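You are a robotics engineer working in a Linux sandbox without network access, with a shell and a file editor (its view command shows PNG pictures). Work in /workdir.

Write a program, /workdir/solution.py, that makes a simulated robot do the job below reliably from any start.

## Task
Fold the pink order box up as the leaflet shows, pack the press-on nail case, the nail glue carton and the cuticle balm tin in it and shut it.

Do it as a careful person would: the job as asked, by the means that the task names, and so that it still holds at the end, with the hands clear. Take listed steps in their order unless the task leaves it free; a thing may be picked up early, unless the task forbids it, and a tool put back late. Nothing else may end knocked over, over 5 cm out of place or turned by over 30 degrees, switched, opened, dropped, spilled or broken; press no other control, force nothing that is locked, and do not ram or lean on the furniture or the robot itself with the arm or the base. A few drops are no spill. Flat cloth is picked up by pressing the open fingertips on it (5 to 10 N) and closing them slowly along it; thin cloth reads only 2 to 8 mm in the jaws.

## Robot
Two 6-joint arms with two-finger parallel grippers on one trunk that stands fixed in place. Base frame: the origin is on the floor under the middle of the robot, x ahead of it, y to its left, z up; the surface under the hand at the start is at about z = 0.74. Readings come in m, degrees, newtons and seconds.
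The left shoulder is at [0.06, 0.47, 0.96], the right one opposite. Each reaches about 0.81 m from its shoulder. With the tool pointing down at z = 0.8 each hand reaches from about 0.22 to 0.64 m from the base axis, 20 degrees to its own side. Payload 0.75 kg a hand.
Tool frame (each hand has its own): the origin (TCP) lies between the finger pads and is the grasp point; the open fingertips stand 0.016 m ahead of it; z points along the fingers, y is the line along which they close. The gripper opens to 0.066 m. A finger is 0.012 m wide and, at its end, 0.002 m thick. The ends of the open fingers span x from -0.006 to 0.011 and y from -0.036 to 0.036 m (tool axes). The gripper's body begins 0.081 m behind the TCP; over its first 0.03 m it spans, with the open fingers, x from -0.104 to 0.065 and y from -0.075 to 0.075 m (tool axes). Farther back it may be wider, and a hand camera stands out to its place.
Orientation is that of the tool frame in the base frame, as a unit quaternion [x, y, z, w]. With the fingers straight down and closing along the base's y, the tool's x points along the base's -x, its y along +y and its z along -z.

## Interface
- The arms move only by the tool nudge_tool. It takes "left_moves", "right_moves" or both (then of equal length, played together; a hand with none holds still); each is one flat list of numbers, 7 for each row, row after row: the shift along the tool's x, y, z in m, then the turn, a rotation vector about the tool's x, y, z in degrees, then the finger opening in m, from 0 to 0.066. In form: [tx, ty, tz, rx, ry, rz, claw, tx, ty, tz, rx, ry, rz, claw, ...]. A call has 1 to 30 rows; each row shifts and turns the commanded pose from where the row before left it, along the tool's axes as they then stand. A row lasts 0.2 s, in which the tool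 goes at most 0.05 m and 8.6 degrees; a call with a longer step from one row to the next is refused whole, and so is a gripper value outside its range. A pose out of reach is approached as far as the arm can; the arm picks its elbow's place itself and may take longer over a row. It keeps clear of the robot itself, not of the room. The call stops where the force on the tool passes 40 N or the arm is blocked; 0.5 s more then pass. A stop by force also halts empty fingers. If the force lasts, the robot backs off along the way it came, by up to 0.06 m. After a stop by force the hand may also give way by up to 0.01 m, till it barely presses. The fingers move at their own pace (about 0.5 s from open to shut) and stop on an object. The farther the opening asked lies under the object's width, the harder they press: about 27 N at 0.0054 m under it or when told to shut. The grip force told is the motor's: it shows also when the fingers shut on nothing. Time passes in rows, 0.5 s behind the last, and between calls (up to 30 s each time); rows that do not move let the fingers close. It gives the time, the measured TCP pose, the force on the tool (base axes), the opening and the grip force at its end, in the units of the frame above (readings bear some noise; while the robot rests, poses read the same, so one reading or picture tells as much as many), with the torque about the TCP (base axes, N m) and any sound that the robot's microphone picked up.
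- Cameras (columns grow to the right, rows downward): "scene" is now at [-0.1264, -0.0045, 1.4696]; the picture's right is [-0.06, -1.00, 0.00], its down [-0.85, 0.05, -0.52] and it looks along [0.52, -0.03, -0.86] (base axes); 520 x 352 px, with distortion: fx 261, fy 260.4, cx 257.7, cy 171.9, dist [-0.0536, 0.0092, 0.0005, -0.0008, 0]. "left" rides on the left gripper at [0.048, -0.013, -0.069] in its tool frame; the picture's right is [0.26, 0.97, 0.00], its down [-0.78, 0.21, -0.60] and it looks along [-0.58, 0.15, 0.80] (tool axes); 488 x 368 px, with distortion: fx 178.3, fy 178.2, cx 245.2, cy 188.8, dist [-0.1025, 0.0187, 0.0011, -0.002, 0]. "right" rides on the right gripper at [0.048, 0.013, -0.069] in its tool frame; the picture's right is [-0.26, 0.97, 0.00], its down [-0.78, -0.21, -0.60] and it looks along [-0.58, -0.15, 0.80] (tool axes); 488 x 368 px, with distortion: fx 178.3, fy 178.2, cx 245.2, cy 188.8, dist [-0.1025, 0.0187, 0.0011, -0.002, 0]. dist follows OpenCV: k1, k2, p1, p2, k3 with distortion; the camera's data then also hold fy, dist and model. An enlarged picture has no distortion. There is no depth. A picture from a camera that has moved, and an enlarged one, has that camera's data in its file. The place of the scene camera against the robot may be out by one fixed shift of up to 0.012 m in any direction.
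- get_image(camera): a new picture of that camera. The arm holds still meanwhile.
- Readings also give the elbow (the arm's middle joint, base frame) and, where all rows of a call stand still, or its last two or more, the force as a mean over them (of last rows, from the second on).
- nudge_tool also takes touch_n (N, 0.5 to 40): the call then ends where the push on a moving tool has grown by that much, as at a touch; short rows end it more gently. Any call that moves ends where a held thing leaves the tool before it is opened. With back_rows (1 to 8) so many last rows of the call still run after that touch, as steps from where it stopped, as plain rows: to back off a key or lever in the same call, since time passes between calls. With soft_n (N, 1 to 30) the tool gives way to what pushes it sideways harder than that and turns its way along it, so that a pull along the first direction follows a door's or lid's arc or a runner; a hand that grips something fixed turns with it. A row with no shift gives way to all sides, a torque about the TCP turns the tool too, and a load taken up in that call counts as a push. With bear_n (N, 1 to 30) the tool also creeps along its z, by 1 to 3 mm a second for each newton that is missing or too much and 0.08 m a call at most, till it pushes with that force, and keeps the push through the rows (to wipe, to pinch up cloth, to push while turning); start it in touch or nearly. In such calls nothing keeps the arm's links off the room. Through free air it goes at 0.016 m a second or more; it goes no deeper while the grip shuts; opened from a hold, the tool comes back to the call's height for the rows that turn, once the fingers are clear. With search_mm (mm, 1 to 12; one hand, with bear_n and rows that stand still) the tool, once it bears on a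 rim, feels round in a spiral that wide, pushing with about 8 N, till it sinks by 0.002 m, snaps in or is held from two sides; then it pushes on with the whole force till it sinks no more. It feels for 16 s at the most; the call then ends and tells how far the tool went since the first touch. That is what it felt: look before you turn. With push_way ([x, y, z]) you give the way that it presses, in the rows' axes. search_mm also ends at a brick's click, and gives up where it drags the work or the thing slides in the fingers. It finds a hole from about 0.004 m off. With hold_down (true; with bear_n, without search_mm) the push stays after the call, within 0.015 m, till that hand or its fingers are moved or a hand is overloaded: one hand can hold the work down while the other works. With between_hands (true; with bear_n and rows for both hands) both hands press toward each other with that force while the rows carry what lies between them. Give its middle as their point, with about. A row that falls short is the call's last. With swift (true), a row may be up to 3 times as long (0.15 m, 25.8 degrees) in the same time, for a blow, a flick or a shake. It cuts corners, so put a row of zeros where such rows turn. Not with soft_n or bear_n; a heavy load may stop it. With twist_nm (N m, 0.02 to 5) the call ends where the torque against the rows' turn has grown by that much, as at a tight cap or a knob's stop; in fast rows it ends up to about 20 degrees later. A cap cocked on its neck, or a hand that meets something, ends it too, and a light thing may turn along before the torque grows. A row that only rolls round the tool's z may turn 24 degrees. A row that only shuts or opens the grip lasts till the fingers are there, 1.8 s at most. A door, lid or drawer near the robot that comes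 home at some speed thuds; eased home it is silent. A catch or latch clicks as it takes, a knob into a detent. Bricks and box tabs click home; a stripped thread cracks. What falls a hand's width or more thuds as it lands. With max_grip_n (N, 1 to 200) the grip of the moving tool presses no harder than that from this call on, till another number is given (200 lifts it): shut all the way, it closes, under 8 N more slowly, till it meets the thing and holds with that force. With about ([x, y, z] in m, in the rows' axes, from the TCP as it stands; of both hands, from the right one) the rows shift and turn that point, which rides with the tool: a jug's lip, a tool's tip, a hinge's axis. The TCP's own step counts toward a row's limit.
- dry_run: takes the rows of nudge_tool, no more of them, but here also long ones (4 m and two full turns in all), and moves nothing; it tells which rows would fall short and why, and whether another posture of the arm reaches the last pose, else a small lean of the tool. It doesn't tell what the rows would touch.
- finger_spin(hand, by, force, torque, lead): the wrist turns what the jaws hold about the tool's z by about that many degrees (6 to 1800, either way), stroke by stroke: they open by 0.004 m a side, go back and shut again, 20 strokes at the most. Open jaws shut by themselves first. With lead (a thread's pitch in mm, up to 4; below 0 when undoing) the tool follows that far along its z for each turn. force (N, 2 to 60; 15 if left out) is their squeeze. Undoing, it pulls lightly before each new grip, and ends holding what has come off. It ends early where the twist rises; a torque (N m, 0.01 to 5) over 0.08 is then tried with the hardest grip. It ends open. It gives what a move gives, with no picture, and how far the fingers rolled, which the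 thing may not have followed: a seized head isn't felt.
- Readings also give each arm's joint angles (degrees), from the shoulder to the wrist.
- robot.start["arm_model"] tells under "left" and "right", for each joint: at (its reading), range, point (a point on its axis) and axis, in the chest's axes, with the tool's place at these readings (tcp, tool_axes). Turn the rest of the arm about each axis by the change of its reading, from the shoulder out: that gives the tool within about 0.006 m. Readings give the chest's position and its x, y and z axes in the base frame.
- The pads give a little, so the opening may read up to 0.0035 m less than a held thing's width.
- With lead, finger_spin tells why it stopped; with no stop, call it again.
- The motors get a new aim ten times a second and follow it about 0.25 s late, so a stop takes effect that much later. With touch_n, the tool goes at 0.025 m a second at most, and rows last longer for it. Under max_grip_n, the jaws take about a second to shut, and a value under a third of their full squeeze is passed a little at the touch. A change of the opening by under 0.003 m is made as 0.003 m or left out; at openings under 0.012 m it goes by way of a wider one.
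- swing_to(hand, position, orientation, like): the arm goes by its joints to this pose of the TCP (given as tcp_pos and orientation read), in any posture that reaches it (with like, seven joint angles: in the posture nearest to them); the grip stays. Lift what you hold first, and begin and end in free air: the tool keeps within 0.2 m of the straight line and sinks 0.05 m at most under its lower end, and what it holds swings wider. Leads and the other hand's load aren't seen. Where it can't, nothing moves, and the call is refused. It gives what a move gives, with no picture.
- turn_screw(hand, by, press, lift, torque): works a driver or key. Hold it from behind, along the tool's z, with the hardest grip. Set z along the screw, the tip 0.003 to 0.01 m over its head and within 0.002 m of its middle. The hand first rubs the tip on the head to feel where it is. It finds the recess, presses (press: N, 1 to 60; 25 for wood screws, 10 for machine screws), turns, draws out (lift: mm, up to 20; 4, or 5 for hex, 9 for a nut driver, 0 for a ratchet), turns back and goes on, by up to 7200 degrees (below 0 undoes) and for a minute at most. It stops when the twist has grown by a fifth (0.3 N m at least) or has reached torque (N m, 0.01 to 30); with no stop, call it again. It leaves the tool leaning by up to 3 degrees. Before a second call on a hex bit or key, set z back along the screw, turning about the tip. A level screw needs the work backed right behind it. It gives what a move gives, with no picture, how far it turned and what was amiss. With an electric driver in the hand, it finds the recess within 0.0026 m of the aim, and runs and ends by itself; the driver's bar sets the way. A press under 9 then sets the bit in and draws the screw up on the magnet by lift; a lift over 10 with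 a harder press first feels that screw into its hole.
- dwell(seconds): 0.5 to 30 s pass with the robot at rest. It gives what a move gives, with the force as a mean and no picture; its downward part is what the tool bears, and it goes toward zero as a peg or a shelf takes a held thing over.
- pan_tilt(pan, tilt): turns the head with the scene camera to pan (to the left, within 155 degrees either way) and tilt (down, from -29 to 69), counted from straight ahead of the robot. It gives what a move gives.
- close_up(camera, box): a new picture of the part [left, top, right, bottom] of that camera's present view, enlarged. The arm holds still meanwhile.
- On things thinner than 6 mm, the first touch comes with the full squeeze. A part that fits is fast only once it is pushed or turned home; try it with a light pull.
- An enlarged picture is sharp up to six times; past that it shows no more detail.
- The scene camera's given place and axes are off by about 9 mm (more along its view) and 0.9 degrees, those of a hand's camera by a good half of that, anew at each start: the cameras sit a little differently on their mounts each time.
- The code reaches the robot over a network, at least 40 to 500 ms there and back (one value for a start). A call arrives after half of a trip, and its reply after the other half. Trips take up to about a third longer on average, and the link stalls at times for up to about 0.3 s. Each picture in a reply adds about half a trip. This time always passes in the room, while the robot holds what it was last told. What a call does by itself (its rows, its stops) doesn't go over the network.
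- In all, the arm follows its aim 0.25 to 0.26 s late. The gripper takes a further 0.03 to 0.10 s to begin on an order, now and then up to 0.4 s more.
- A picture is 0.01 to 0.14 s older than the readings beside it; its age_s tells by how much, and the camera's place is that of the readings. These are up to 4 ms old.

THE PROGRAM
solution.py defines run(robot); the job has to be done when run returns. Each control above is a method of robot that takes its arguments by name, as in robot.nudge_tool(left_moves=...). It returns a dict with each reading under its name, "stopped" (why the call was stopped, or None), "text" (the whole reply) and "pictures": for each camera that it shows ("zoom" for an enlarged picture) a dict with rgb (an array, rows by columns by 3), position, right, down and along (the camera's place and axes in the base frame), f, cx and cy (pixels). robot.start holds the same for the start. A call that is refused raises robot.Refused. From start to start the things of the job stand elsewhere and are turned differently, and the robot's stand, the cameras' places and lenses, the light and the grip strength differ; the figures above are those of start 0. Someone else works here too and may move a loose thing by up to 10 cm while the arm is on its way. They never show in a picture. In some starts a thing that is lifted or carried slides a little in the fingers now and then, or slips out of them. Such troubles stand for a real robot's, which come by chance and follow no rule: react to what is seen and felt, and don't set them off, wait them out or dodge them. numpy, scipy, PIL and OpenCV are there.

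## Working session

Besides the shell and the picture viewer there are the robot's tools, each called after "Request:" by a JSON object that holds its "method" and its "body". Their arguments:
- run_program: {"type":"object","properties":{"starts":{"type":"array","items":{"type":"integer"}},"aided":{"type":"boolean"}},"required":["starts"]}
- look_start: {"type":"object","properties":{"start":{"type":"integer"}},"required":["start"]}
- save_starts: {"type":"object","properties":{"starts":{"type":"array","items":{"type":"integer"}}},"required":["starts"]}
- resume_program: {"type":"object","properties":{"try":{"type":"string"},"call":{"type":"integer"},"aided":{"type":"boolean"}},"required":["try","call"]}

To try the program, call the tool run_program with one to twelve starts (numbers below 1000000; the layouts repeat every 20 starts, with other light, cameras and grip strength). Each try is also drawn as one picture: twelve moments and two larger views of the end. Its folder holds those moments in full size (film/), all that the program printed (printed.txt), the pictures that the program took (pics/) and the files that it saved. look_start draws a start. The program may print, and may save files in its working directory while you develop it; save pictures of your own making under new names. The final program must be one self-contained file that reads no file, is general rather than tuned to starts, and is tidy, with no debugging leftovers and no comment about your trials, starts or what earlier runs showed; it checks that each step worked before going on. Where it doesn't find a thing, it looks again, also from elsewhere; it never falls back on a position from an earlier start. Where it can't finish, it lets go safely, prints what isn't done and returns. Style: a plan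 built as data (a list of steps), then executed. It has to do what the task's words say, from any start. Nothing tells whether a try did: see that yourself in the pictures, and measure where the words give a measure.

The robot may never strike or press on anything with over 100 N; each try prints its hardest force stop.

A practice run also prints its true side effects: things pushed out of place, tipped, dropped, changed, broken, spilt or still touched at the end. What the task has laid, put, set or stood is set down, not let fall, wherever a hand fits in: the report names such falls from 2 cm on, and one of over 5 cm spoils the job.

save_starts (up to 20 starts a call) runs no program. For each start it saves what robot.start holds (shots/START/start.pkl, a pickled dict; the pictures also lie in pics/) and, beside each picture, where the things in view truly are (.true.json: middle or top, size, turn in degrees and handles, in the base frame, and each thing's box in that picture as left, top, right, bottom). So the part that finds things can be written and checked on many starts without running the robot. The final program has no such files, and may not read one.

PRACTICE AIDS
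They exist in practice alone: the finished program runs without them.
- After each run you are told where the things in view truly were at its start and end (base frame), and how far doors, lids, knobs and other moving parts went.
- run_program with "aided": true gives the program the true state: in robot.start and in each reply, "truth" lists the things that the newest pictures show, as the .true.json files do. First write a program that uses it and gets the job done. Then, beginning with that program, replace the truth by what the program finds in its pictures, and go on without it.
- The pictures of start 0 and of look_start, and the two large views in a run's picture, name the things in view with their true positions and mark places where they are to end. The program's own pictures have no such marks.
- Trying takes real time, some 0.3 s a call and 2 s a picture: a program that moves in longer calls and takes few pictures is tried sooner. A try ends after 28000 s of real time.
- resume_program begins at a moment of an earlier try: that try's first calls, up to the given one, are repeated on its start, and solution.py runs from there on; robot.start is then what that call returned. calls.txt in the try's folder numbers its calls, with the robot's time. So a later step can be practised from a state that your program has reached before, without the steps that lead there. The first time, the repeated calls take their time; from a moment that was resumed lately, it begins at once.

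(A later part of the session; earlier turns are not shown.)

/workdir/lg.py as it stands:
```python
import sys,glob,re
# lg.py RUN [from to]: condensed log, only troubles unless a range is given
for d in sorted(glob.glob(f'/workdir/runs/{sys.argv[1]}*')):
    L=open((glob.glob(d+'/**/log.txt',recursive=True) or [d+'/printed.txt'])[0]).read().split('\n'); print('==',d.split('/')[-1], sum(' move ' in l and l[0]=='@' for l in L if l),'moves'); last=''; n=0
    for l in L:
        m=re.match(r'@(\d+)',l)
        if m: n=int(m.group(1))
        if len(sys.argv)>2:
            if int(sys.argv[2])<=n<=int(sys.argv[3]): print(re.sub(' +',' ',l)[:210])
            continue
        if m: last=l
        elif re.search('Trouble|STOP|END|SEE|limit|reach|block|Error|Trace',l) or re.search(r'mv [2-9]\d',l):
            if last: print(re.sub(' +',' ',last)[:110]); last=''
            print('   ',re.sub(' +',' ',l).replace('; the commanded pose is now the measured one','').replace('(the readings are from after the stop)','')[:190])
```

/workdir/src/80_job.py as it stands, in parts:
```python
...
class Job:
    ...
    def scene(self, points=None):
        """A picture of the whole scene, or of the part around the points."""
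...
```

Request:
{"method": "run_program", "body": {"starts": [70,71,72,73]}}

```text
start 70: the program ran to its end; ended at 2326 s after 995 calls; force stops 1, the hardest at 40 N; side effects: none; picture: runs/112_start70/film.png
truly, at the start (base frame, m): pink order box middle [0.293, -0.144, 0.741], turned -120.0 degrees; press-on nail case middle [0.5, -0.019, 0.756], turned -140.0 degrees; pink order box inside top [0.295, -0.145, 0.743], turned -120.0 degrees; nail glue carton middle [0.449, 0.042, 0.756], turned -140.0 degrees; cuticle balm tin middle [0.4, 0.099, 0.756], turned -140.0 degrees; pink order box left front ear middle [0.266, -0.007, 0.741], turned to -0.0 degrees (shut 90.0, open 0.0); order board middle [0.449, 0.042, 0.744], turned -140.0 degrees; pink order box left side middle [0.346, -0.053, 0.741], turned to -0.0 degrees (shut 90.0, open 0.0); pink order box back wall middle [0.371, -0.189, 0.741], turned to -0.0 degrees (shut 90.0, open 0.0); pink order box left back ear middle [0.424, -0.098, 0.741], turned to 0.0 degrees (shut 90.0, open 0.0); pink order box right side middle [0.241, -0.235, 0.741], turned to -0.0 degrees (shut 90.0, open 0.0); pink order box right back ear middle [0.318, -0.28, 0.741], turned to 0.0 degrees (shut 90.0, open 0.0); pink order box front wall middle [0.215, -0.099, 0.741], turned to -0.0 degrees (shut 90.0, open 0.0); pink order box wall top middle [0.192, -0.085, 0.741], turned to -0.0 degrees (shut 90.0, open 0.0); pink order box inner wall middle [0.169, -0.072, 0.741], turned to 0.0 degrees (shut 90.0, open 0.0); pink order box lid middle [0.445, -0.232, 0.741], turned to -0.0 degrees (shut 90.0, open 0.0)
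truly, at the end (base frame, m): pink order box middle [0.369, -0.132, 0.741], turned 161.0 degrees; press-on nail case middle [0.397, -0.146, 0.751], turned 72.0 degrees; pink order box inside top [0.368, -0.133, 0.743], turned 161.0 degrees; pink order box back wall middle [0.347, -0.196, 0.765], turned to 87.5 degrees (shut 90.0, open 0.0); pink order box left back ear middle [0.4, -0.209, 0.765], turned to 89.5 degrees (shut 90.0, open 0.0); pink order box right back ear middle [0.297, -0.174, 0.764], turned to 89.5 degrees (shut 90.0, open 0.0); pink order box lid middle [0.366, -0.138, 0.786], turned to 95.0 degrees (shut 90.0, open 0.0); pink order box left lid wing middle [0.44, -0.161, 0.768], turned to 88.6 degrees (shut 90.0, open 0.0); pink order box right lid wing middle [0.294, -0.112, 0.768], turned to 88.7 degrees (shut 90.0, open 0.0); pink order box left side middle [0.446, -0.158, 0.765], turned to 90.8 degrees (shut 90.0, open 0.0); pink order box right side middle [0.292, -0.106, 0.765], turned to 91.3 degrees (shut 90.0, open 0.0); order box leaflet middle [0.637, -0.445, 0.873], turned -146.0 degrees; pink order box wall top middle [0.389, -0.072, 0.789], turned to 86.8 degrees (shut 90.0, open 0.0); pink order box lid flap middle [0.386, -0.079, 0.764], turned to 84.6 degrees (shut 90.0, open 0.0); pink order box inner wall middle [0.388, -0.075, 0.766], turned to 92.3 degrees (shut 90.0, open 0.0); pink order box left front ear middle [0.438, -0.088, 0.765], turned to 89.6 degrees (shut 90.0, open 0.0)
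truly, parts that move: pink order box left front ear turns from 90 (shut) to 0 (open) degrees: -0 at the start, -69.1 to 157.1 on the way, 89.6 at the end; pink order box left side turns from 90 (shut) to 0 (open) degrees: -0 at the start, -0 to 157.8 on the way, 90.8 at the end; pink order box back wall turns from 90 (shut) to 0 (open) degrees: -0 at the start, -0.5 to 87.5 on the way, 87.5 at the end; pink order box left back ear turns from 90 (shut) to 0 (open) degrees: 0 at the start, -69.1 to 157.9 on the way, 89.5 at the end; pink order box right side turns from 90 (shut) to 0 (open) degrees: -0 at the start, -0 to 155.1 on the way, 91.3 at the end; pink order box right back ear turns from 90 (shut) to 0 (open) degrees: 0 at the start, -60.5 to 157.6 on the way, 89.5 at the end; pink order box front wall turns from 90 (shut) to 0 (open) degrees: -0 at the start, -1.4 to 91.4 on the way, 89.4 at the end; pink order box wall top turns from 90 (shut) to 0 (open) degrees: -0 at the start, -0.2 to 98.5 on the way, 86.8 at the end
END 995 pics 116 t 2323.4

start 71: the program ran to its end; ended at 2411 s after 1092 calls; force stops 0; side effects: none; picture: runs/112_start71/film.png
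truly, at the start (base frame, m): pink order box middle [0.386, -0.123, 0.741], turned -130.0 degrees; press-on nail case middle [0.59, -0.03, 0.756], turned -141.0 degrees; pink order box inside top [0.387, -0.124, 0.743], turned -130.0 degrees; nail glue carton middle [0.54, 0.032, 0.756], turned -141.0 degrees; cuticle balm tin middle [0.492, 0.09, 0.756], turned -141.0 degrees; pink order box left front ear middle [0.383, 0.017, 0.741], turned to -0.0 degrees (shut 90.0, open 0.0); pink order box right back ear middle [0.386, -0.261, 0.741], turned to 0.0 degrees (shut 90.0, open 0.0); pink order box right side middle [0.318, -0.203, 0.741], turned to -0.0 degrees (shut 90.0, open 0.0); pink order box back wall middle [0.454, -0.181, 0.741], turned to -0.0 degrees (shut 90.0, open 0.0); pink order box inner wall middle [0.276, -0.03, 0.741], turned to 0.0 degrees (shut 90.0, open 0.0); pink order box wall top middle [0.296, -0.047, 0.741], turned to -0.0 degrees (shut 90.0, open 0.0); pink order box right lid wing middle [0.46, -0.31, 0.741], turned to 0.0 degrees (shut 90.0, open 0.0); pink order box front wall middle [0.317, -0.064, 0.741], turned to -0.0 degrees (shut 90.0, open 0.0); pink order box lid middle [0.519, -0.236, 0.741], turned to -0.0 degrees (shut 90.0, open 0.0); pink order box left side middle [0.454, -0.042, 0.741], turned to -0.0 degrees (shut 90.0, open 0.0); pink order box right front ear middle [0.247, -0.143, 0.741], turned to -0.0 degrees (shut 90.0, open 0.0)
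truly, at the end (base frame, m): pink order box middle [0.39, -0.138, 0.741], turned -154.0 degrees; press-on nail case middle [0.423, -0.13, 0.751], turned 117.0 degrees; pink order box inside top [0.391, -0.139, 0.743], turned -154.0 degrees; nail glue carton middle [0.374, -0.17, 0.751], turned 26.0 degrees; cuticle balm tin middle [0.357, -0.135, 0.752], turned -112.0 degrees; pink order box right back ear middle [0.369, -0.219, 0.764], turned to 89.5 degrees (shut 90.0, open 0.0); pink order box right lid wing middle [0.322, -0.176, 0.771], turned to 88.8 degrees (shut 90.0, open 0.0); pink order box right side middle [0.317, -0.173, 0.765], turned to 91.0 degrees (shut 90.0, open 0.0); pink order box back wall middle [0.42, -0.199, 0.765], turned to 87.3 degrees (shut 90.0, open 0.0); pink order box lid middle [0.393, -0.144, 0.789], turned to 92.4 degrees (shut 90.0, open 0.0); pink order box left back ear middle [0.467, -0.171, 0.765], turned to 89.4 degrees (shut 90.0, open 0.0); pink order box right front ear middle [0.316, -0.104, 0.765], turned to 89.6 degrees (shut 90.0, open 0.0); pink order box wall top middle [0.362, -0.081, 0.788], turned to 93.8 degrees (shut 90.0, open 0.0); pink order box lid flap middle [0.366, -0.088, 0.77], turned to 87.1 degrees (shut 90.0, open 0.0); pink order box inner wall middle [0.364, -0.084, 0.765], turned to 85.3 degrees (shut 90.0, open 0.0); pink order box front wall middle [0.361, -0.078, 0.765], turned to 89.4 degrees (shut 90.0, open 0.0)
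truly, parts that move: pink order box left front ear turns from 90 (shut) to 0 (open) degrees: -0 at the start, -70.4 to 156.8 on the way, 89.6 at the end; pink order box right back ear turns from 90 (shut) to 0 (open) degrees: 0 at the start, -56.1 to 157.5 on the way, 89.5 at the end; pink order box right side turns from 90 (shut) to 0 (open) degrees: -0 at the start, -0 to 153.8 on the way, 91 at the end; pink order box back wall turns from 90 (shut) to 0 (open) degrees: -0 at the start, -0.5 to 87.3 on the way, 87.3 at the end; pink order box inner wall turns from 90 (shut) to 0 (open) degrees: 0 at the start, 0 to 109.3 on the way, 85.3 at the end; pink order box wall top turns from 90 (shut) to 0 (open) degrees: -0 at the start, -0.2 to 99.7 on the way, 93.8 at the end; pink order box right lid wing turns from 90 (shut) to 0 (open) degrees: 0 at the start, 0 to 150.3 on the way, 88.8 at the end; pink order box front wall turns from 90 (shut) to 0 (open) degrees: -0 at the start, -3.7 to 91.4 on the way, 89.4 at the end
END 1092 pics 142 t 2410.7

start 72: the program ran to its end; ended at 2611 s after 1118 calls; force stops 0; side effects: none; picture: runs/112_start72/film.png
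truly, at the start (base frame, m): pink order box middle [0.305, -0.146, 0.741], turned -146.0 degrees; press-on nail case middle [0.525, -0.031, 0.756], turned -139.0 degrees; pink order box inside top [0.306, -0.148, 0.743], turned -146.0 degrees; nail glue carton middle [0.472, 0.03, 0.756], turned -139.0 degrees; cuticle balm tin middle [0.423, 0.086, 0.756], turned -139.0 degrees; pink order box left front ear middle [0.339, -0.011, 0.741], turned to -0.0 degrees (shut 90.0, open 0.0); order board middle [0.472, 0.03, 0.744], turned -139.0 degrees; pink order box back wall middle [0.356, -0.221, 0.741], turned to -0.0 degrees (shut 90.0, open 0.0); pink order box inner wall middle [0.224, -0.028, 0.741], turned to 0.0 degrees (shut 90.0, open 0.0); pink order box right side middle [0.218, -0.206, 0.741], turned to -0.0 degrees (shut 90.0, open 0.0); pink order box wall top middle [0.239, -0.05, 0.741], turned to -0.0 degrees (shut 90.0, open 0.0); pink order box right back ear middle [0.269, -0.28, 0.741], turned to 0.0 degrees (shut 90.0, open 0.0); pink order box front wall middle [0.254, -0.072, 0.741], turned to -0.0 degrees (shut 90.0, open 0.0); pink order box left side middle [0.392, -0.087, 0.741], turned to -0.0 degrees (shut 90.0, open 0.0); pink order box left back ear middle [0.442, -0.161, 0.741], turned to 0.0 degrees (shut 90.0, open 0.0); pink order box right front ear middle [0.166, -0.13, 0.741], turned to -0.0 degrees (shut 90.0, open 0.0)
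truly, at the end (base frame, m): pink order box middle [0.347, -0.092, 0.741], turned 173.0 degrees; press-on nail case middle [0.377, -0.101, 0.751], turned 82.0 degrees; pink order box inside top [0.346, -0.094, 0.743], turned 173.0 degrees; nail glue carton middle [0.312, -0.11, 0.751], turned -8.0 degrees; pink order box back wall middle [0.338, -0.159, 0.765], turned to 87.4 degrees (shut 90.0, open 0.0); pink order box right back ear middle [0.284, -0.148, 0.765], turned to 89.4 degrees (shut 90.0, open 0.0); pink order box left back ear middle [0.393, -0.162, 0.765], turned to 89.4 degrees (shut 90.0, open 0.0); pink order box lid middle [0.346, -0.099, 0.786], turned to 94.8 degrees (shut 90.0, open 0.0); pink order box right lid wing middle [0.269, -0.087, 0.768], turned to 89.0 degrees (shut 90.0, open 0.0); order box leaflet middle [0.643, -0.444, 0.873], turned -129.0 degrees; pink order box right side middle [0.266, -0.081, 0.765], turned to 90.3 degrees (shut 90.0, open 0.0); pink order box left lid wing middle [0.423, -0.107, 0.768], turned to 88.5 degrees (shut 90.0, open 0.0); pink order box left side middle [0.428, -0.103, 0.765], turned to 89.8 degrees (shut 90.0, open 0.0); pink order box wall top middle [0.355, -0.029, 0.788], turned to 95.0 degrees (shut 90.0, open 0.0); pink order box lid flap middle [0.354, -0.037, 0.765], turned to 83.3 degrees (shut 90.0, open 0.0); pink order box inner wall middle [0.354, -0.032, 0.765], turned to 85.5 degrees (shut 90.0, open 0.0)
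truly, parts that move: pink order box left front ear turns from 90 (shut) to 0 (open) degrees: -0 at the start, -53.2 to 157.4 on the way, 89.6 at the end; pink order box back wall turns from 90 (shut) to 0 (open) degrees: -0 at the start, -0.6 to 87.4 on the way, 87.4 at the end; pink order box inner wall turns from 90 (shut) to 0 (open) degrees: 0 at the start, 0 to 110.2 on the way, 85.5 at the end; pink order box right side turns from 90 (shut) to 0 (open) degrees: -0 at the start, -0 to 154.1 on the way, 90.3 at the end; pink order box wall top turns from 90 (shut) to 0 (open) degrees: -0 at the start, -0.2 to 99.2 on the way, 95 at the end; pink order box right back ear turns from 90 (shut) to 0 (open) degrees: 0 at the start, -57.4 to 157.1 on the way, 89.4 at the end; pink order box front wall turns from 90 (shut) to 0 (open) degrees: -0 at the start, -1.5 to 91.4 on the way, 89.5 at the end; pink order box left side turns from 90 (shut) to 0 (open) degrees: -0 at the start, -0 to 153 on the way, 89.8 at the end
END 1117 pics 130 t 2610.9

start 73: the program ran to its end; ended at 2274 s after 944 calls; force stops 0; side effects: none; picture: runs/112_start73/film.png
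truly, at the start (base frame, m): pink order box middle [0.325, -0.153, 0.741], turned -168.0 degrees; press-on nail case middle [0.505, -0.002, 0.756], turned -143.0 degrees; pink order box inside top [0.326, -0.155, 0.743], turned -168.0 degrees; nail glue carton middle [0.458, 0.062, 0.756], turned -143.0 degrees; cuticle balm tin middle [0.413, 0.122, 0.756], turned -143.0 degrees; order board middle [0.458, 0.062, 0.744], turned -143.0 degrees; pink order box inner wall middle [0.296, -0.013, 0.741], turned to 0.0 degrees (shut 90.0, open 0.0); pink order box wall top middle [0.301, -0.039, 0.741], turned to -0.0 degrees (shut 90.0, open 0.0); pink order box back wall middle [0.344, -0.241, 0.741], turned to -0.0 degrees (shut 90.0, open 0.0); pink order box right side middle [0.223, -0.175, 0.741], turned to -0.0 degrees (shut 90.0, open 0.0); pink order box left front ear middle [0.409, -0.041, 0.741], turned to -0.0 degrees (shut 90.0, open 0.0); pink order box front wall middle [0.307, -0.065, 0.741], turned to -0.0 degrees (shut 90.0, open 0.0); pink order box right back ear middle [0.241, -0.263, 0.741], turned to 0.0 degrees (shut 90.0, open 0.0); pink order box left side middle [0.428, -0.131, 0.741], turned to -0.0 degrees (shut 90.0, open 0.0); pink order box right front ear middle [0.204, -0.085, 0.741], turned to -0.0 degrees (shut 90.0, open 0.0); pink order box left back ear middle [0.447, -0.219, 0.741], turned to 0.0 degrees (shut 90.0, open 0.0)
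truly, at the end (base frame, m): pink order box middle [0.353, -0.095, 0.741], turned 172.0 degrees; press-on nail case middle [0.386, -0.102, 0.751], turned 82.0 degrees; pink order box inside top [0.353, -0.097, 0.743], turned 172.0 degrees; pink order box back wall middle [0.343, -0.162, 0.765], turned to 87.3 degrees (shut 90.0, open 0.0); pink order box right back ear middle [0.29, -0.15, 0.764], turned to 89.5 degrees (shut 90.0, open 0.0); pink order box left back ear middle [0.399, -0.166, 0.765], turned to 89.4 degrees (shut 90.0, open 0.0); order box leaflet middle [0.618, -0.45, 0.873], turned -148.0 degrees; pink order box lid middle [0.352, -0.102, 0.788], turned to 93.5 degrees (shut 90.0, open 0.0); pink order box right lid wing middle [0.276, -0.089, 0.77], turned to 88.6 degrees (shut 90.0, open 0.0); pink order box left lid wing middle [0.429, -0.111, 0.77], turned to 88.3 degrees (shut 90.0, open 0.0); pink order box right side middle [0.273, -0.084, 0.765], turned to 91.0 degrees (shut 90.0, open 0.0); pink order box left side middle [0.434, -0.107, 0.765], turned to 89.8 degrees (shut 90.0, open 0.0); pink order box wall top middle [0.362, -0.032, 0.788], turned to 90.8 degrees (shut 90.0, open 0.0); pink order box lid flap middle [0.361, -0.041, 0.768], turned to 86.2 degrees (shut 90.0, open 0.0)
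truly, parts that move: pink order box inner wall turns from 90 (shut) to 0 (open) degrees: 0 at the start, 0 to 108.6 on the way, 88.4 at the end; pink order box wall top turns from 90 (shut) to 0 (open) degrees: -0 at the start, -0.3 to 98.8 on the way, 90.8 at the end; pink order box back wall turns from 90 (shut) to 0 (open) degrees: -0 at the start, -2.9 to 87.3 on the way, 87.3 at the end; pink order box right side turns from 90 (shut) to 0 (open) degrees: -0 at the start, -0 to 154 on the way, 91 at the end; pink order box left front ear turns from 90 (shut) to 0 (open) degrees: -0 at the start, -33.3 to 157.5 on the way, 89.6 at the end; pink order box front wall turns from 90 (shut) to 0 (open) degrees: -0 at the start, -2.1 to 91.3 on the way, 89.4 at the end; pink order box right back ear turns from 90 (shut) to 0 (open) degrees: 0 at the start, -56.8 to 157.2 on the way, 89.5 at the end; pink order box left side turns from 90 (shut) to 0 (open) degrees: -0 at the start, -0 to 147.8 on the way, 89.8 at the end
END 944 pics 113 t 2273.6
```

```bash
cd /workdir; python3 lg.py 112; for s in 70 71 72 73; do echo $s $(grep -c "^@" runs/112_start$s/log.txt) $(grep "^@" runs/112_start$s/log.txt | grep -v " move " | sed 's/^@[0-9]* t[0-9]* //; s/:.*//' | sort | uniq -c | awk '$1>1' | tr '\n' ';'); grep "heard" runs/112_start$s/log.txt | tr '\n' ' '; echo; done; cat > fin.py <<'E'
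"""fin.py RUN: last packed view and last view of each try"""
import sys,glob
from PIL import Image, ImageDraw
ims=[]
for d in sorted(glob.glob(f'/workdir/runs/{sys.argv[1]}*')):
    fs=sorted(glob.glob(d+'/pics/*zoom.png'),key=lambda f:int(f.split('/')[-1].split('_')[0])); sc=sorted(glob.glob(d+'/pics/*scene.png'),key=lambda f:int(f.split('/')[-1].split('_')[0]))
    n=lambda f:int(f.split('/')[-1].split('_')[0])
    # the last three close-ups in a row are those of the packed articles
    k=max((i for i in range(2,len(fs)) if n(fs[i])-n(fs[i-2])<=2),default=len(fs)-2)
    pair=Image.new('RGB',(390,528))
    for j,f in enumerate((fs[k-2],fs[-1])): pair.paste(Image.open(f).convert('RGB').resize((390,264)),(0,264*j))
    ImageDraw.Draw(pair).text((3,3),d.split('/')[-1],fill=(255,255,0)); ims.append(pair)
cols=min(len(ims),5); out=Image.new('RGB',(390*cols,528*((len(ims)+cols-1)//cols)))
for i,m in enumerate(ims): out.paste(m,(390*(i%cols),528*(i//cols)))
out.save('/workdir/v/m.png')
E
python3 fin.py 112
```

```text
== 112_start70 4 moves
@495 t1190 inner wall: L(-8,)1 m7 hold [ 0. 34. 3.] lean 39 cpu 5
     # 531 ['stopped in row 2 (left hand): the force on the tool passed its limit at 40 N ']
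    Trouble with the inner wall: a move was stopped: stopped in row 2 (left hand): the force on the tool passed its limit at 40 N .
@958 t2220 lid: R(16, -25)0 m12 hold [ 32. -59. 52.] lean 45 cpu 0
    END 995 pics 116 t 2323.4
== 112_start71 8 moves
@383 t874 left front ear: R(0,)1 m4 hold [ 50. -145. 3.] lean 14 cpu 5
     # 396 ['right hand out of reach, approached as far as the arm can: row 19 (row 19: the arm would meet the other arm; short by 0.004 m and 5.0 degrees)']
    Trouble with the left front ear: a move was stopped: out of reach.
     # 398 ['right hand out of reach, approached as far as the arm can: row 1 (row 1: the arm would meet the other arm; short by 0.015 m and 1.0 degrees)']
    Trouble with letting go: a move was stopped: out of reach.
@976 t2207 press-on nail case: R(-30, 0, 0)1 m6 cpu 4
    Trouble with the press-on nail case: it has been moved.
@1009 t2225 press-on nail case: R(0, 0, 0)0 m16 cpu 0
    Trouble with the press-on nail case: something is in the way.
@1026 t2295 lid: R(16, -25)0 m12 hold [ 32. -59. 52.] lean 45 cpu 10
    END 1092 pics 142 t 2410.7
== 112_start72 7 moves
@1073 t2488 lid: R(-16, 25)1 m9 hold [-29. -60. 53.] lean 45 cpu 0
    END 1117 pics 130 t 2610.9
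== 112_start73 6 moves
@901 t2155 lid: R(-16, 25)1 m10 hold [-31. -59. 52.] lean 45 cpu 0
    END 944 pics 113 t 2273.6
70 27 3 inner wall;
   # 627 ['heard: click, click'] 
71 33 2 inner wall; 2 left front ear; 3 press-on nail case; 2 right side's edge;
   # 648 ['heard: click, click'] 
72 31 2 inner wall; 2 lid; 2 right side's edge;
   # 680 ['heard: click, click'] 
73 27
   # 575 ['heard: click, click'] 
```

View /workdir/v/m.png

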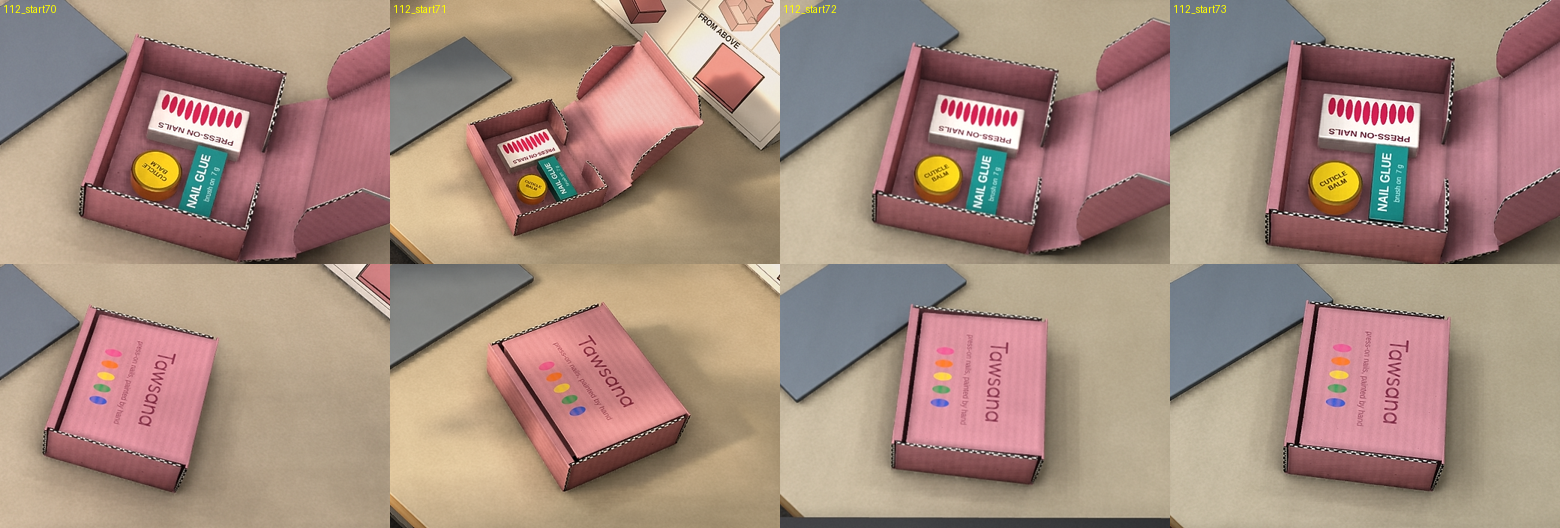

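```bash
cd /workdir && ls && wc -l src/*.py && cat mk.py && python3 lg.py 112 | head -80
```

```text
an1.py
an2.py
an3.py
an4.py
an5.py
an6.py
build.py
carve.py
dbg.py
dev
dg.py
e.py
e1.py
e_front.py
ed.py
fin.py
geo.py
ld.py
lg.py
maps.py
mk.py
mont.py
o1.txt
o2.txt
pics
pnp.pkl
q.py
q2.py
rect.py
runs
shots
solution.py
src
start0
t.py
t1.py
t10.py
t11.py
t12.py
t2.py
t3.py
t4.py
t5.py
t6.py
t7.py
t8.py
t9.py
tb.pkl
tb.py
top.py
tops.py
tp.py
util.py
v
x1.py
x2.py
x3.py
x4.py
x5.py
x6.py
x7.py
x8.py
x9.py
xf.py
xw.py
   135 src/10_geometry.py
   185 src/20_arms.py
   118 src/30_box.py
   124 src/40_pictures.py
   112 src/45_room.py
   107 src/50_calibration.py
   168 src/55_tracking.py
    60 src/58_articles.py
   109 src/60_hands.py
   603 src/65_tasks.py
   204 src/70_planning.py
   260 src/80_job.py
    69 src/90_plan.py
  2254 total
"""mk.py [final] [from=RUN:CALL] [steps=N] [calls=N] [v=N] [x=file]"""
import glob, sys, base64
opt = dict(a.split('=') if '=' in a else (a, 1) for a in sys.argv[1:])
text = '\n\n'.join(open(f).read() for f in sorted(glob.glob('/workdir/src/*.py')))
if 'final' not in opt:
    saved, call = None, 0
    if 'from' in opt:
        run, call = opt['from'].split(':'); saved = base64.b64encode(open(glob.glob(f'/workdir/runs/{run}*/**/ck_{call}.pkl', recursive=True)[0], 'rb').read()).decode()
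    text += open('/workdir/dbg.py').read()
    text += f"SAVED, SAVED_CALL, STOP_STEP, STOP_CALL, STOP_TRIES, VERBOSE = {saved!r}, {call}, {opt.get('steps', 8)}, {opt.get('calls', 99999)}, {opt.get('tries', 99)}, {opt.get('v', 0)}\n"
    text += f"FIRST_STEP = {opt.get('step')}\n"
    if 'x' in opt: text += open(opt['x']).read()
open('/workdir/solution.py', 'w').write(text); compile(text, 's', 'exec'); print(len(text.split('\n')), 'lines')
== 112_start70 4 moves
@495 t1190 inner wall: L(-8,)1 m7 hold [ 0. 34. 3.] lean 39 cpu 5
     # 531 ['stopped in row 2 (left hand): the force on the tool passed its limit at 40 N ']
    Trouble with the inner wall: a move was stopped: stopped in row 2 (left hand): the force on the tool passed its limit at 40 N .
@958 t2220 lid: R(16, -25)0 m12 hold [ 32. -59. 52.] lean 45 cpu 0
    END 995 pics 116 t 2323.4
== 112_start71 8 moves
@383 t874 left front ear: R(0,)1 m4 hold [ 50. -145. 3.] lean 14 cpu 5
     # 396 ['right hand out of reach, approached as far as the arm can: row 19 (row 19: the arm would meet the other arm; short by 0.004 m and 5.0 degrees)']
    Trouble with the left front ear: a move was stopped: out of reach.
     # 398 ['right hand out of reach, approached as far as the arm can: row 1 (row 1: the arm would meet the other arm; short by 0.015 m and 1.0 degrees)']
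    Trouble with letting go: a move was stopped: out of reach.
@976 t2207 press-on nail case: R(-30, 0, 0)1 m6 cpu 4
    Trouble with the press-on nail case: it has been moved.
@1009 t2225 press-on nail case: R(0, 0, 0)0 m16 cpu 0
    Trouble with the press-on nail case: something is in the way.
@1026 t2295 lid: R(16, -25)0 m12 hold [ 32. -59. 52.] lean 45 cpu 10
    END 1092 pics 142 t 2410.7
== 112_start72 7 moves
@1073 t2488 lid: R(-16, 25)1 m9 hold [-29. -60. 53.] lean 45 cpu 0
    END 1117 pics 130 t 2610.9
== 112_start73 6 moves
@901 t2155 lid: R(-16, 25)1 m10 hold [-31. -59. 52.] lean 45 cpu 0
    END 944 pics 113 t 2273.6
```

```bash
cd /workdir && cat src/80_job.py src/90_plan.py
```

```text
# ---------------------------------------------------------------- the job

PARK = {"left": pose([300, 400, 1010], aim(0, 0)), "right": pose([290, -400, 1020], aim(0, 0))}


class Job:
    """What is known of the box and the things around it, and the means to look, to move and to do a task."""

    def __init__(self, robot):
        self.robot, self.rig, self.ground = robot, Rig(robot), Ground()
        self.place, self.angles = None, dict.fromkeys(CREASES, 0.0)
        self.scene_fix, self.overview = np.zeros(6), None
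        self.found, self.low_spots = {}, []
        self.overfolded, self.attempts, self.finished, self.busy = {}, Counter(), set(), []

    @property
    def box(self):
        return on_table(self.place)

    def contains(self, place):
        return np.all(np.abs(carry(inverse(self.box), np.r_[place[:2], 0])[:2]) < [SIDE_X, WALL_Y])

    def overfold(self, name, usual, wanted, most):
        """How far to bend a crease so that it springs back to the wanted angle."""
        if name not in self.overfolded or self.angles[name] < 60:
            return usual
        return min(most, self.overfolded[name] + (wanted - self.angles[name]) / 0.62)

    # ---- looking

    def scene(self, points=None):
        """A picture of the whole scene, or of the part around the points."""
        if points is None:
            reply = self.robot.get_image(camera="scene")
        else:
            uv, size = self.overview.project(points)[0], self.overview.size
            half = np.clip(np.max((np.ptp(uv, axis=0) + 22) / size), 1 / 6, 1) * size / 2
            middle = np.clip((uv.min(0) + uv.max(0)) / 2, half, size - half)
            reply = self.robot.close_up(camera="scene", box=[int(round(v)) for v in (*middle - half, *middle + half)])
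        picture = Picture(next(iter(reply["pictures"].values())))
        picture.camera = nudged(picture.given, self.scene_fix)
        return picture

    def hand_picture(self, arm):
        picture = Picture(self.robot.get_image(camera=arm.name)["pictures"][arm.name])
        picture.camera = arm.tool @ arm.mount
        return picture

    def observe(self, chains=(), trust=0.0, hidden=False, otherwise=None):
        """Measure the box's place and the angles of those creases anew; tells how far the box has moved.

        otherwise is a second guess at the angles. If the arms may be hiding the box, not seeing it changes nothing."""
        before, angles, points = self.box, self.angles, card_points(self.angles)

        def fit_near(place, guess):
            return BoxFit([self.scene(carry(on_table(place), np.vstack([points, card_points(guess)])))], place, guess).run(chains, trust)

        def best(*fits):
            return max(fits, key=lambda fit: fit.support)

        fit = fit_near(self.place, angles)
        if fit.support < 0.6 and otherwise:
            fit = best(fit, fit_near(self.place, otherwise))
        if fit.support < 0.6:
            wide = BoxFit([self.scene()], self.place, angles).run(chains, trust, lost=True)
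            fit = best(fit, fit_near(wide.place, angles))
        if fit.support < 0.45:
            if hidden:
                return 0.0
            raise Trouble("the box was not found again")
        sought = {name for chain in chains for name in chain}
        self.place = fit.place
        self.angles = {name: new if name in sought or abs(new - angles[name]) > 8 else angles[name] for name, new in fit.angles.items()}
        return np.linalg.norm(carry(self.box, points) - carry(before, points), axis=1).max()

    def locate(self, article, hidden=False):
        """Find an article where it was last seen, or else anywhere in view."""
        def near(place):
            picture = self.scene(carry(on_table(place), grid([-75, 75], [-75, 75], [10])))
            floor = CARD if self.contains(place) else BOARD_HEIGHT * stands_on_board(picture, place, self.ground.tint)
            found = match_article(picture, article, place, 24, floor, 1.0, panel_corners(self.place, self.angles)[1:])
            return found if article.depth or found.score < 0.3 else face_article(picture, article, found)

        found = near(self.found[article.name].place) if article.name in self.found else Found(None, 0, 0)
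        if found.score < 0.55:
            rough = match_article(self.scene(), article, np.array([480.0, 0]), 480, BOARD_HEIGHT, 3.0)
            found = max(found, near(rough.place) if rough.score else found, key=lambda found: found.score)
        if found.score >= (0.45 if hidden else 0.3):
            self.found[article.name] = found
        elif not hidden:
            raise Trouble(f"the {article.name} was not found")
        return found

    def survey(self):
        self.overview = self.scene()
        for article in ARTICLES:
            rough = match_article(self.overview, article, np.array([480.0, 0]), 480, BOARD_HEIGHT, 3.0)
            if rough.score > 0.45 and not self.contains(rough.place):
                self.low_spots.append(rough.place[:2])
                self.found[article.name] = rough
        self.ground.survey(self.overview, self.place, self.angles, self.low_spots)

    def find_blank(self):
        for pan, tilt in ((0, 56), (35, 52), (-35, 52), (0, 40), (0, 56)):
            self.robot.pan_tilt(pan=pan, tilt=tilt)
            self.place, share = find_flat_blank(self.scene())
            if share > 0.5:
                return self.survey()
        raise Trouble("the flat box was not found")

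    def calibrate(self):
        """Find the blank and show it to both hands from several sides; tells whether all views agree."""
        for arm in self.rig.arms.values():
            self.park(arm)
        self.find_blank()
        scene, views = self.scene(carry(self.box, RIM_POINTS)), []
        rim = sight_rim(scene, self.place)
        for arm in self.rig.arms.values():
            lens = Picture(self.robot.start["pictures"][arm.name])
            for k, T in enumerate(survey_poses(arm, lens, self.box, self.ground)):
                self.hop(arm, T, (OPEN, 45.0)[k % 2])
                self.rig.dwell(1)
                picture = self.hand_picture(arm)
                views.append(HandView(arm, arm.q, arm.gap, picture, sight_rim(picture, self.place)))
            self.park(arm)
        views = [view for view in views if len(view.rim.points) > 25]
        if len(rim.points) < 60 or min(sum(view.arm is arm for view in views) for arm in self.rig.arms.values()) < 3:
            return False
        self.place, self.scene_fix, worst = calibrate(list(self.rig.arms.values()), self.place, scene, rim, views)
        self.low_spots = []
        self.survey()
        return worst < 0.7 and self.observe() < 4

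    # ---- moving

    def hop(self, arm, T, opening, load=()):
        """Through free air to a tool pose, in an arc that keeps clear of the box, the other arm and all else."""
        other = next(other for other in self.rig.arms.values() if other is not arm)
        card = np.zeros((0, 3)) if self.place is None else carry(self.box, card_points(self.angles))
        first, last, shares = arm.goal + arm.offset, arm.ik(T), steps(0, 1, 1 / 16)[:, None]
        home = arm.ik(PARK[arm.name]) - (first + last) / 2

        def arc(lift, retreat):
            detour = retreat * home * [1, 1, 1, 0, 0, 0] + lift * np.array([0, -1, 0, 0, 1, 0])
            return np.array([arm.fk(q) for q in first + shares * (last - first) + np.minimum(1, 2 - np.abs(4 * shares - 2)) * detour])

        def merit(bulge):
            tools = arc(*bulge)[1:-1]
            ends = carry(tools, np.vstack([[TIP - 35 * Y, TIP + 35 * Y], *load]))
            gaps = [hand_gap(tools, card, max(opening, arm.gap)), self.ground.hand_room(tools), self.ground.gap(ends).min(1),
                    np.linalg.norm(ends[:, :, None] - card[::2], axis=-1).min((1, 2), initial=99), ends[..., 2].min(1) - TABLE_Z - 20,
                    hand_gap(tools, carry(other.target, hand_points(other.gap)), OPEN) - 15,
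                    hand_gap(tools, other.forearm(other.target)) - 30, 30 + 5 * arm.slack(arm.joints_for(tools))]
            gaps = np.minimum(np.min(gaps, 0), 28)
            return gaps.min() + 0.5 * gaps.mean() - 0.25 * bulge[0] - 5 * bulge[1]

        tools = arc(*max(itertools.product((0, 4, 8, 14, 22), (0, 0.4, 0.8)), key=merit))
        self.rig.play({arm: self.rig.track(arm, [(T, opening, NONE) for T in tools[4::4]], 220, by_joints=True)}, rest=2)

    def park(self, arm):
        self.insist("going home", self.hop, arm, PARK[arm.name], OPEN)
        self.rig.anchor(arm, PARK[arm.name])
        self.busy = [other for other in self.busy if other is not arm]

    def let_go(self, arm):
        T, opening = arm.tool, 0.0 if arm.gap < 0.8 else min(OPEN, arm.gap + 16)
        self.rig.play({arm: self.rig.track(arm, [(T, arm.opening, NONE), (T, opening, NONE)], 60)}, rest=3, max_grip_n=200)
        ways = [raised(T @ pose(-back * UP), up) for back, up in ((25, 45), (0, 60), (45, 0))]
        way = max(ways, key=lambda T: min(0, arm.slack(arm.joints_for(T)), self.ground.hand_room(T)))
        self.rig.play({arm: self.rig.track(arm, [(way, opening, NONE)], 60)})

    def withdraw(self):
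        """Let go of everything and bring the hands home, the last one in first."""
        for arm in self.busy[::-1]:
            self.insist("letting go", self.let_go, arm)
            self.park(arm)

    @staticmethod
    def attempt(name, action, *arguments):
        try:
            action(*arguments)
        except Trouble as trouble:
            print(f"Trouble with {name}: {trouble}.")
            return False
        return True

    def insist(self, name, action, *arguments):
        return any(self.attempt(name, action, *arguments) for _ in range(3))

    def arrive(self, hand, waypoint):
        """Come to a waypoint above the box, and see that the box is still where it was."""
        self.busy.append(hand.arm)
        hand.hop(waypoint)
        if self.observe(hidden=True) > 8:
            raise Trouble("the box has been moved")

    def transfer(self, transfer):
        hand, grip = Hand(self, transfer.arm, transfer.flip), transfer.grip
        self.arrive(hand, aside(grip, 55 * UP))
        hand.go(aside(grip, 10 * UP), settle=True)
        hand.go(grip, speed=30, rest=1)
        if not grip.push.any():
            hand.take(0.8, 12)
            grip = aside(grip, 2 * UP, opening=0.0)
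        hand.go(grip, *(grip._replace(frame=inverse(self.box) @ box @ grip.frame) for box in on_table(transfer.route[1:])), rest=1)
        self.place = transfer.route[-1]
        hand.go(aside(transfer.grip, NONE, opening=grip.opening), settle=not grip.push.any())
        self.rig.grip(hand.arm, transfer.grip.opening)
        hand.go(aside(transfer.grip, 55 * UP))
        self.park(hand.arm)

    def perform(self, task, choice):
        hand, way = Hand(self, choice.worker, choice.flip, choice.holder, task.hold_share), task.way(*choice.style)
        if choice.holder:
            holder = Hand(self, choice.holder)
            self.arrive(holder, aside(choice.hold, 60 * UP))
            holder.go(aside(choice.hold, 8 * UP), speed=100, settle=True)
            holder.hold(choice.hold, task.hold_force)
        self.arrive(hand, task.entry(*choice.style))
        task.perform(hand, *choice.style)
        hand.go(way[-1], speed=90)
        self.angles.update(task.outcome)
        self.park(hand.arm)
        if choice.holder:
            holder.go(choice.hold, aside(choice.hold, 60 * UP), speed=90)
            self.park(holder.arm)

    def advance(self, tasks):
        """Do the first task that can be done here; move the box beforehand where the hands would have too little room."""
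        options = [Options(task) for task in tasks]
        for wanted in (7, 2, 0, None):
            choices = [option.choose(self.place) for option in options]
            task, choice = max(zip(tasks, choices), key=lambda pair: min(pair[1].margin, 7))
            if wanted is None or choice.margin >= wanted:
                break
            self.survey()
            transfer = better_station(self, options, max(choice.margin + 3, 0))
            if not transfer:
                break
            self.attempt("moving the box", self.transfer, transfer)
            self.withdraw()
            self.observe()
        if choice.margin < -2:
            raise Trouble(f"there is no place where the hands could work on the {task.name}")
        smooth = self.attempt("the " + task.name, self.perform, task, choice)
        self.withdraw()
        (self.finished.add if smooth else self.finished.discard)(task.name)
        self.observe(task.chains, 4.0 * smooth, otherwise=task.angles if smooth else {**task.angles, **task.outcome})
        if all(abs(self.angles[name] - angle) < 20 for name, angle in task.felt.items()):
            self.angles.update(task.felt)
        self.attempts.update([task.name, (task.name, choice.worker.name, (choice.style, choice.flip)), (task.name, spot_of(choice.hold))])

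    def complete(self, step):
        for _ in range(step.rounds):
            tasks = step.tasks(self)
            if not tasks:
                return
            self.advance(tasks)
        if step.tasks(self):
            raise Trouble("too many attempts failed")
# ---------------------------------------------------------------- the plan

def sides_left(job):
    return [(RaiseSide if job.angles[side + " side"] > 8 else LiftSide)(job, side) for side in SIDES if job.angles[side + " side"] < 85]


def ears_left(job):
    return [TurnEar(job, side, end) for end in ("back", "front") for side in SIDES if abs(job.angles[f"{side} {end} ear"] - 90.5) > 7]


def front_left(job):
    if job.angles["front"] > 80 and job.angles["top"] + job.angles["inner"] > 160 and (job.rig.clicks or job.attempts["inner wall"] > 2):
        return []
    if job.attempts["front wall"] and job.angles["top"] + job.angles["inner"] > 42:
        return [BuildFront("inner wall", job)]
    return [LiftFront("front edge", job) if on_panel(job.angles, "inner", 0, INNER_EDGE_Y, 0)[2] < 9 else RaiseFront("front wall", job)]


def lid_left(job):
    if job.angles["back"] + job.angles["lid"] > 34:
        return [StandLid("back wall", job)] if job.angles["back"] < job.angles["lid"] + 8 else []
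    return [LiftLid("lid's edge", job) if on_panel(job.angles, "flap", 0, EDGE_Y, 0)[2] < 9 else RaiseLid("open lid", job)]


def wings_left(job):
    return [TurnWing(job, side) for side in SIDES if abs(job.angles[side + " wing"] - 92) > 8]


def flap_left(job):
    return [] if 45 < job.angles["flap"] < 68 and job.angles["lid"] < 29 else [BendFlap("flap", job)]


def articles_left(job):
    """The first article that has not been set down in its place."""
    for article in ARTICLES:
        spot = carry(inverse(job.box), np.r_[job.locate(article).place[:2], 0])
        if np.linalg.norm(spot[:2] - article.slot[:2]) > 11 or (article.name not in job.finished and job.attempts[article.name] < 3):
            return [Pack(job, article)]
    return []


def shutting_left(job):
    turn = job.angles["back"] + job.angles["lid"]
    if turn > 160:
        return [] if turn > 176 or (turn > 172 and job.attempts["lid ajar"] > 2) else [PressLid("lid ajar", job)]
    return flap_left(job) or [ShutLid("lid", job)]


Step = namedtuple("Step", "goal tasks rounds")
PLAN = [Step("stand both sides up", sides_left, 14),
        Step("turn the four ears in", ears_left, 10),
        Step("raise the front wall and lock the inner wall", front_left, 9),
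        Step("raise the back wall and the lid", lid_left, 8),
        Step("fold the lid's wings in", wings_left, 6),
        Step("fold the lid's flap in", flap_left, 4),
        Step("pack the three articles", articles_left, 10),
        Step("shut the lid", shutting_left, 7)]


def run(robot):
    job, left = Job(robot), list(PLAN)
    try:
        if not any(job.calibrate() for _ in range(3)):
            raise Trouble("the arms could not be calibrated")
        while left:
            job.complete(left[0])
            print(f"Done: {left.pop(0).goal}.")
    except Trouble as trouble:
        print(f"Stopped: {trouble}. Not done: {'; '.join(step.goal for step in left)}.")
```

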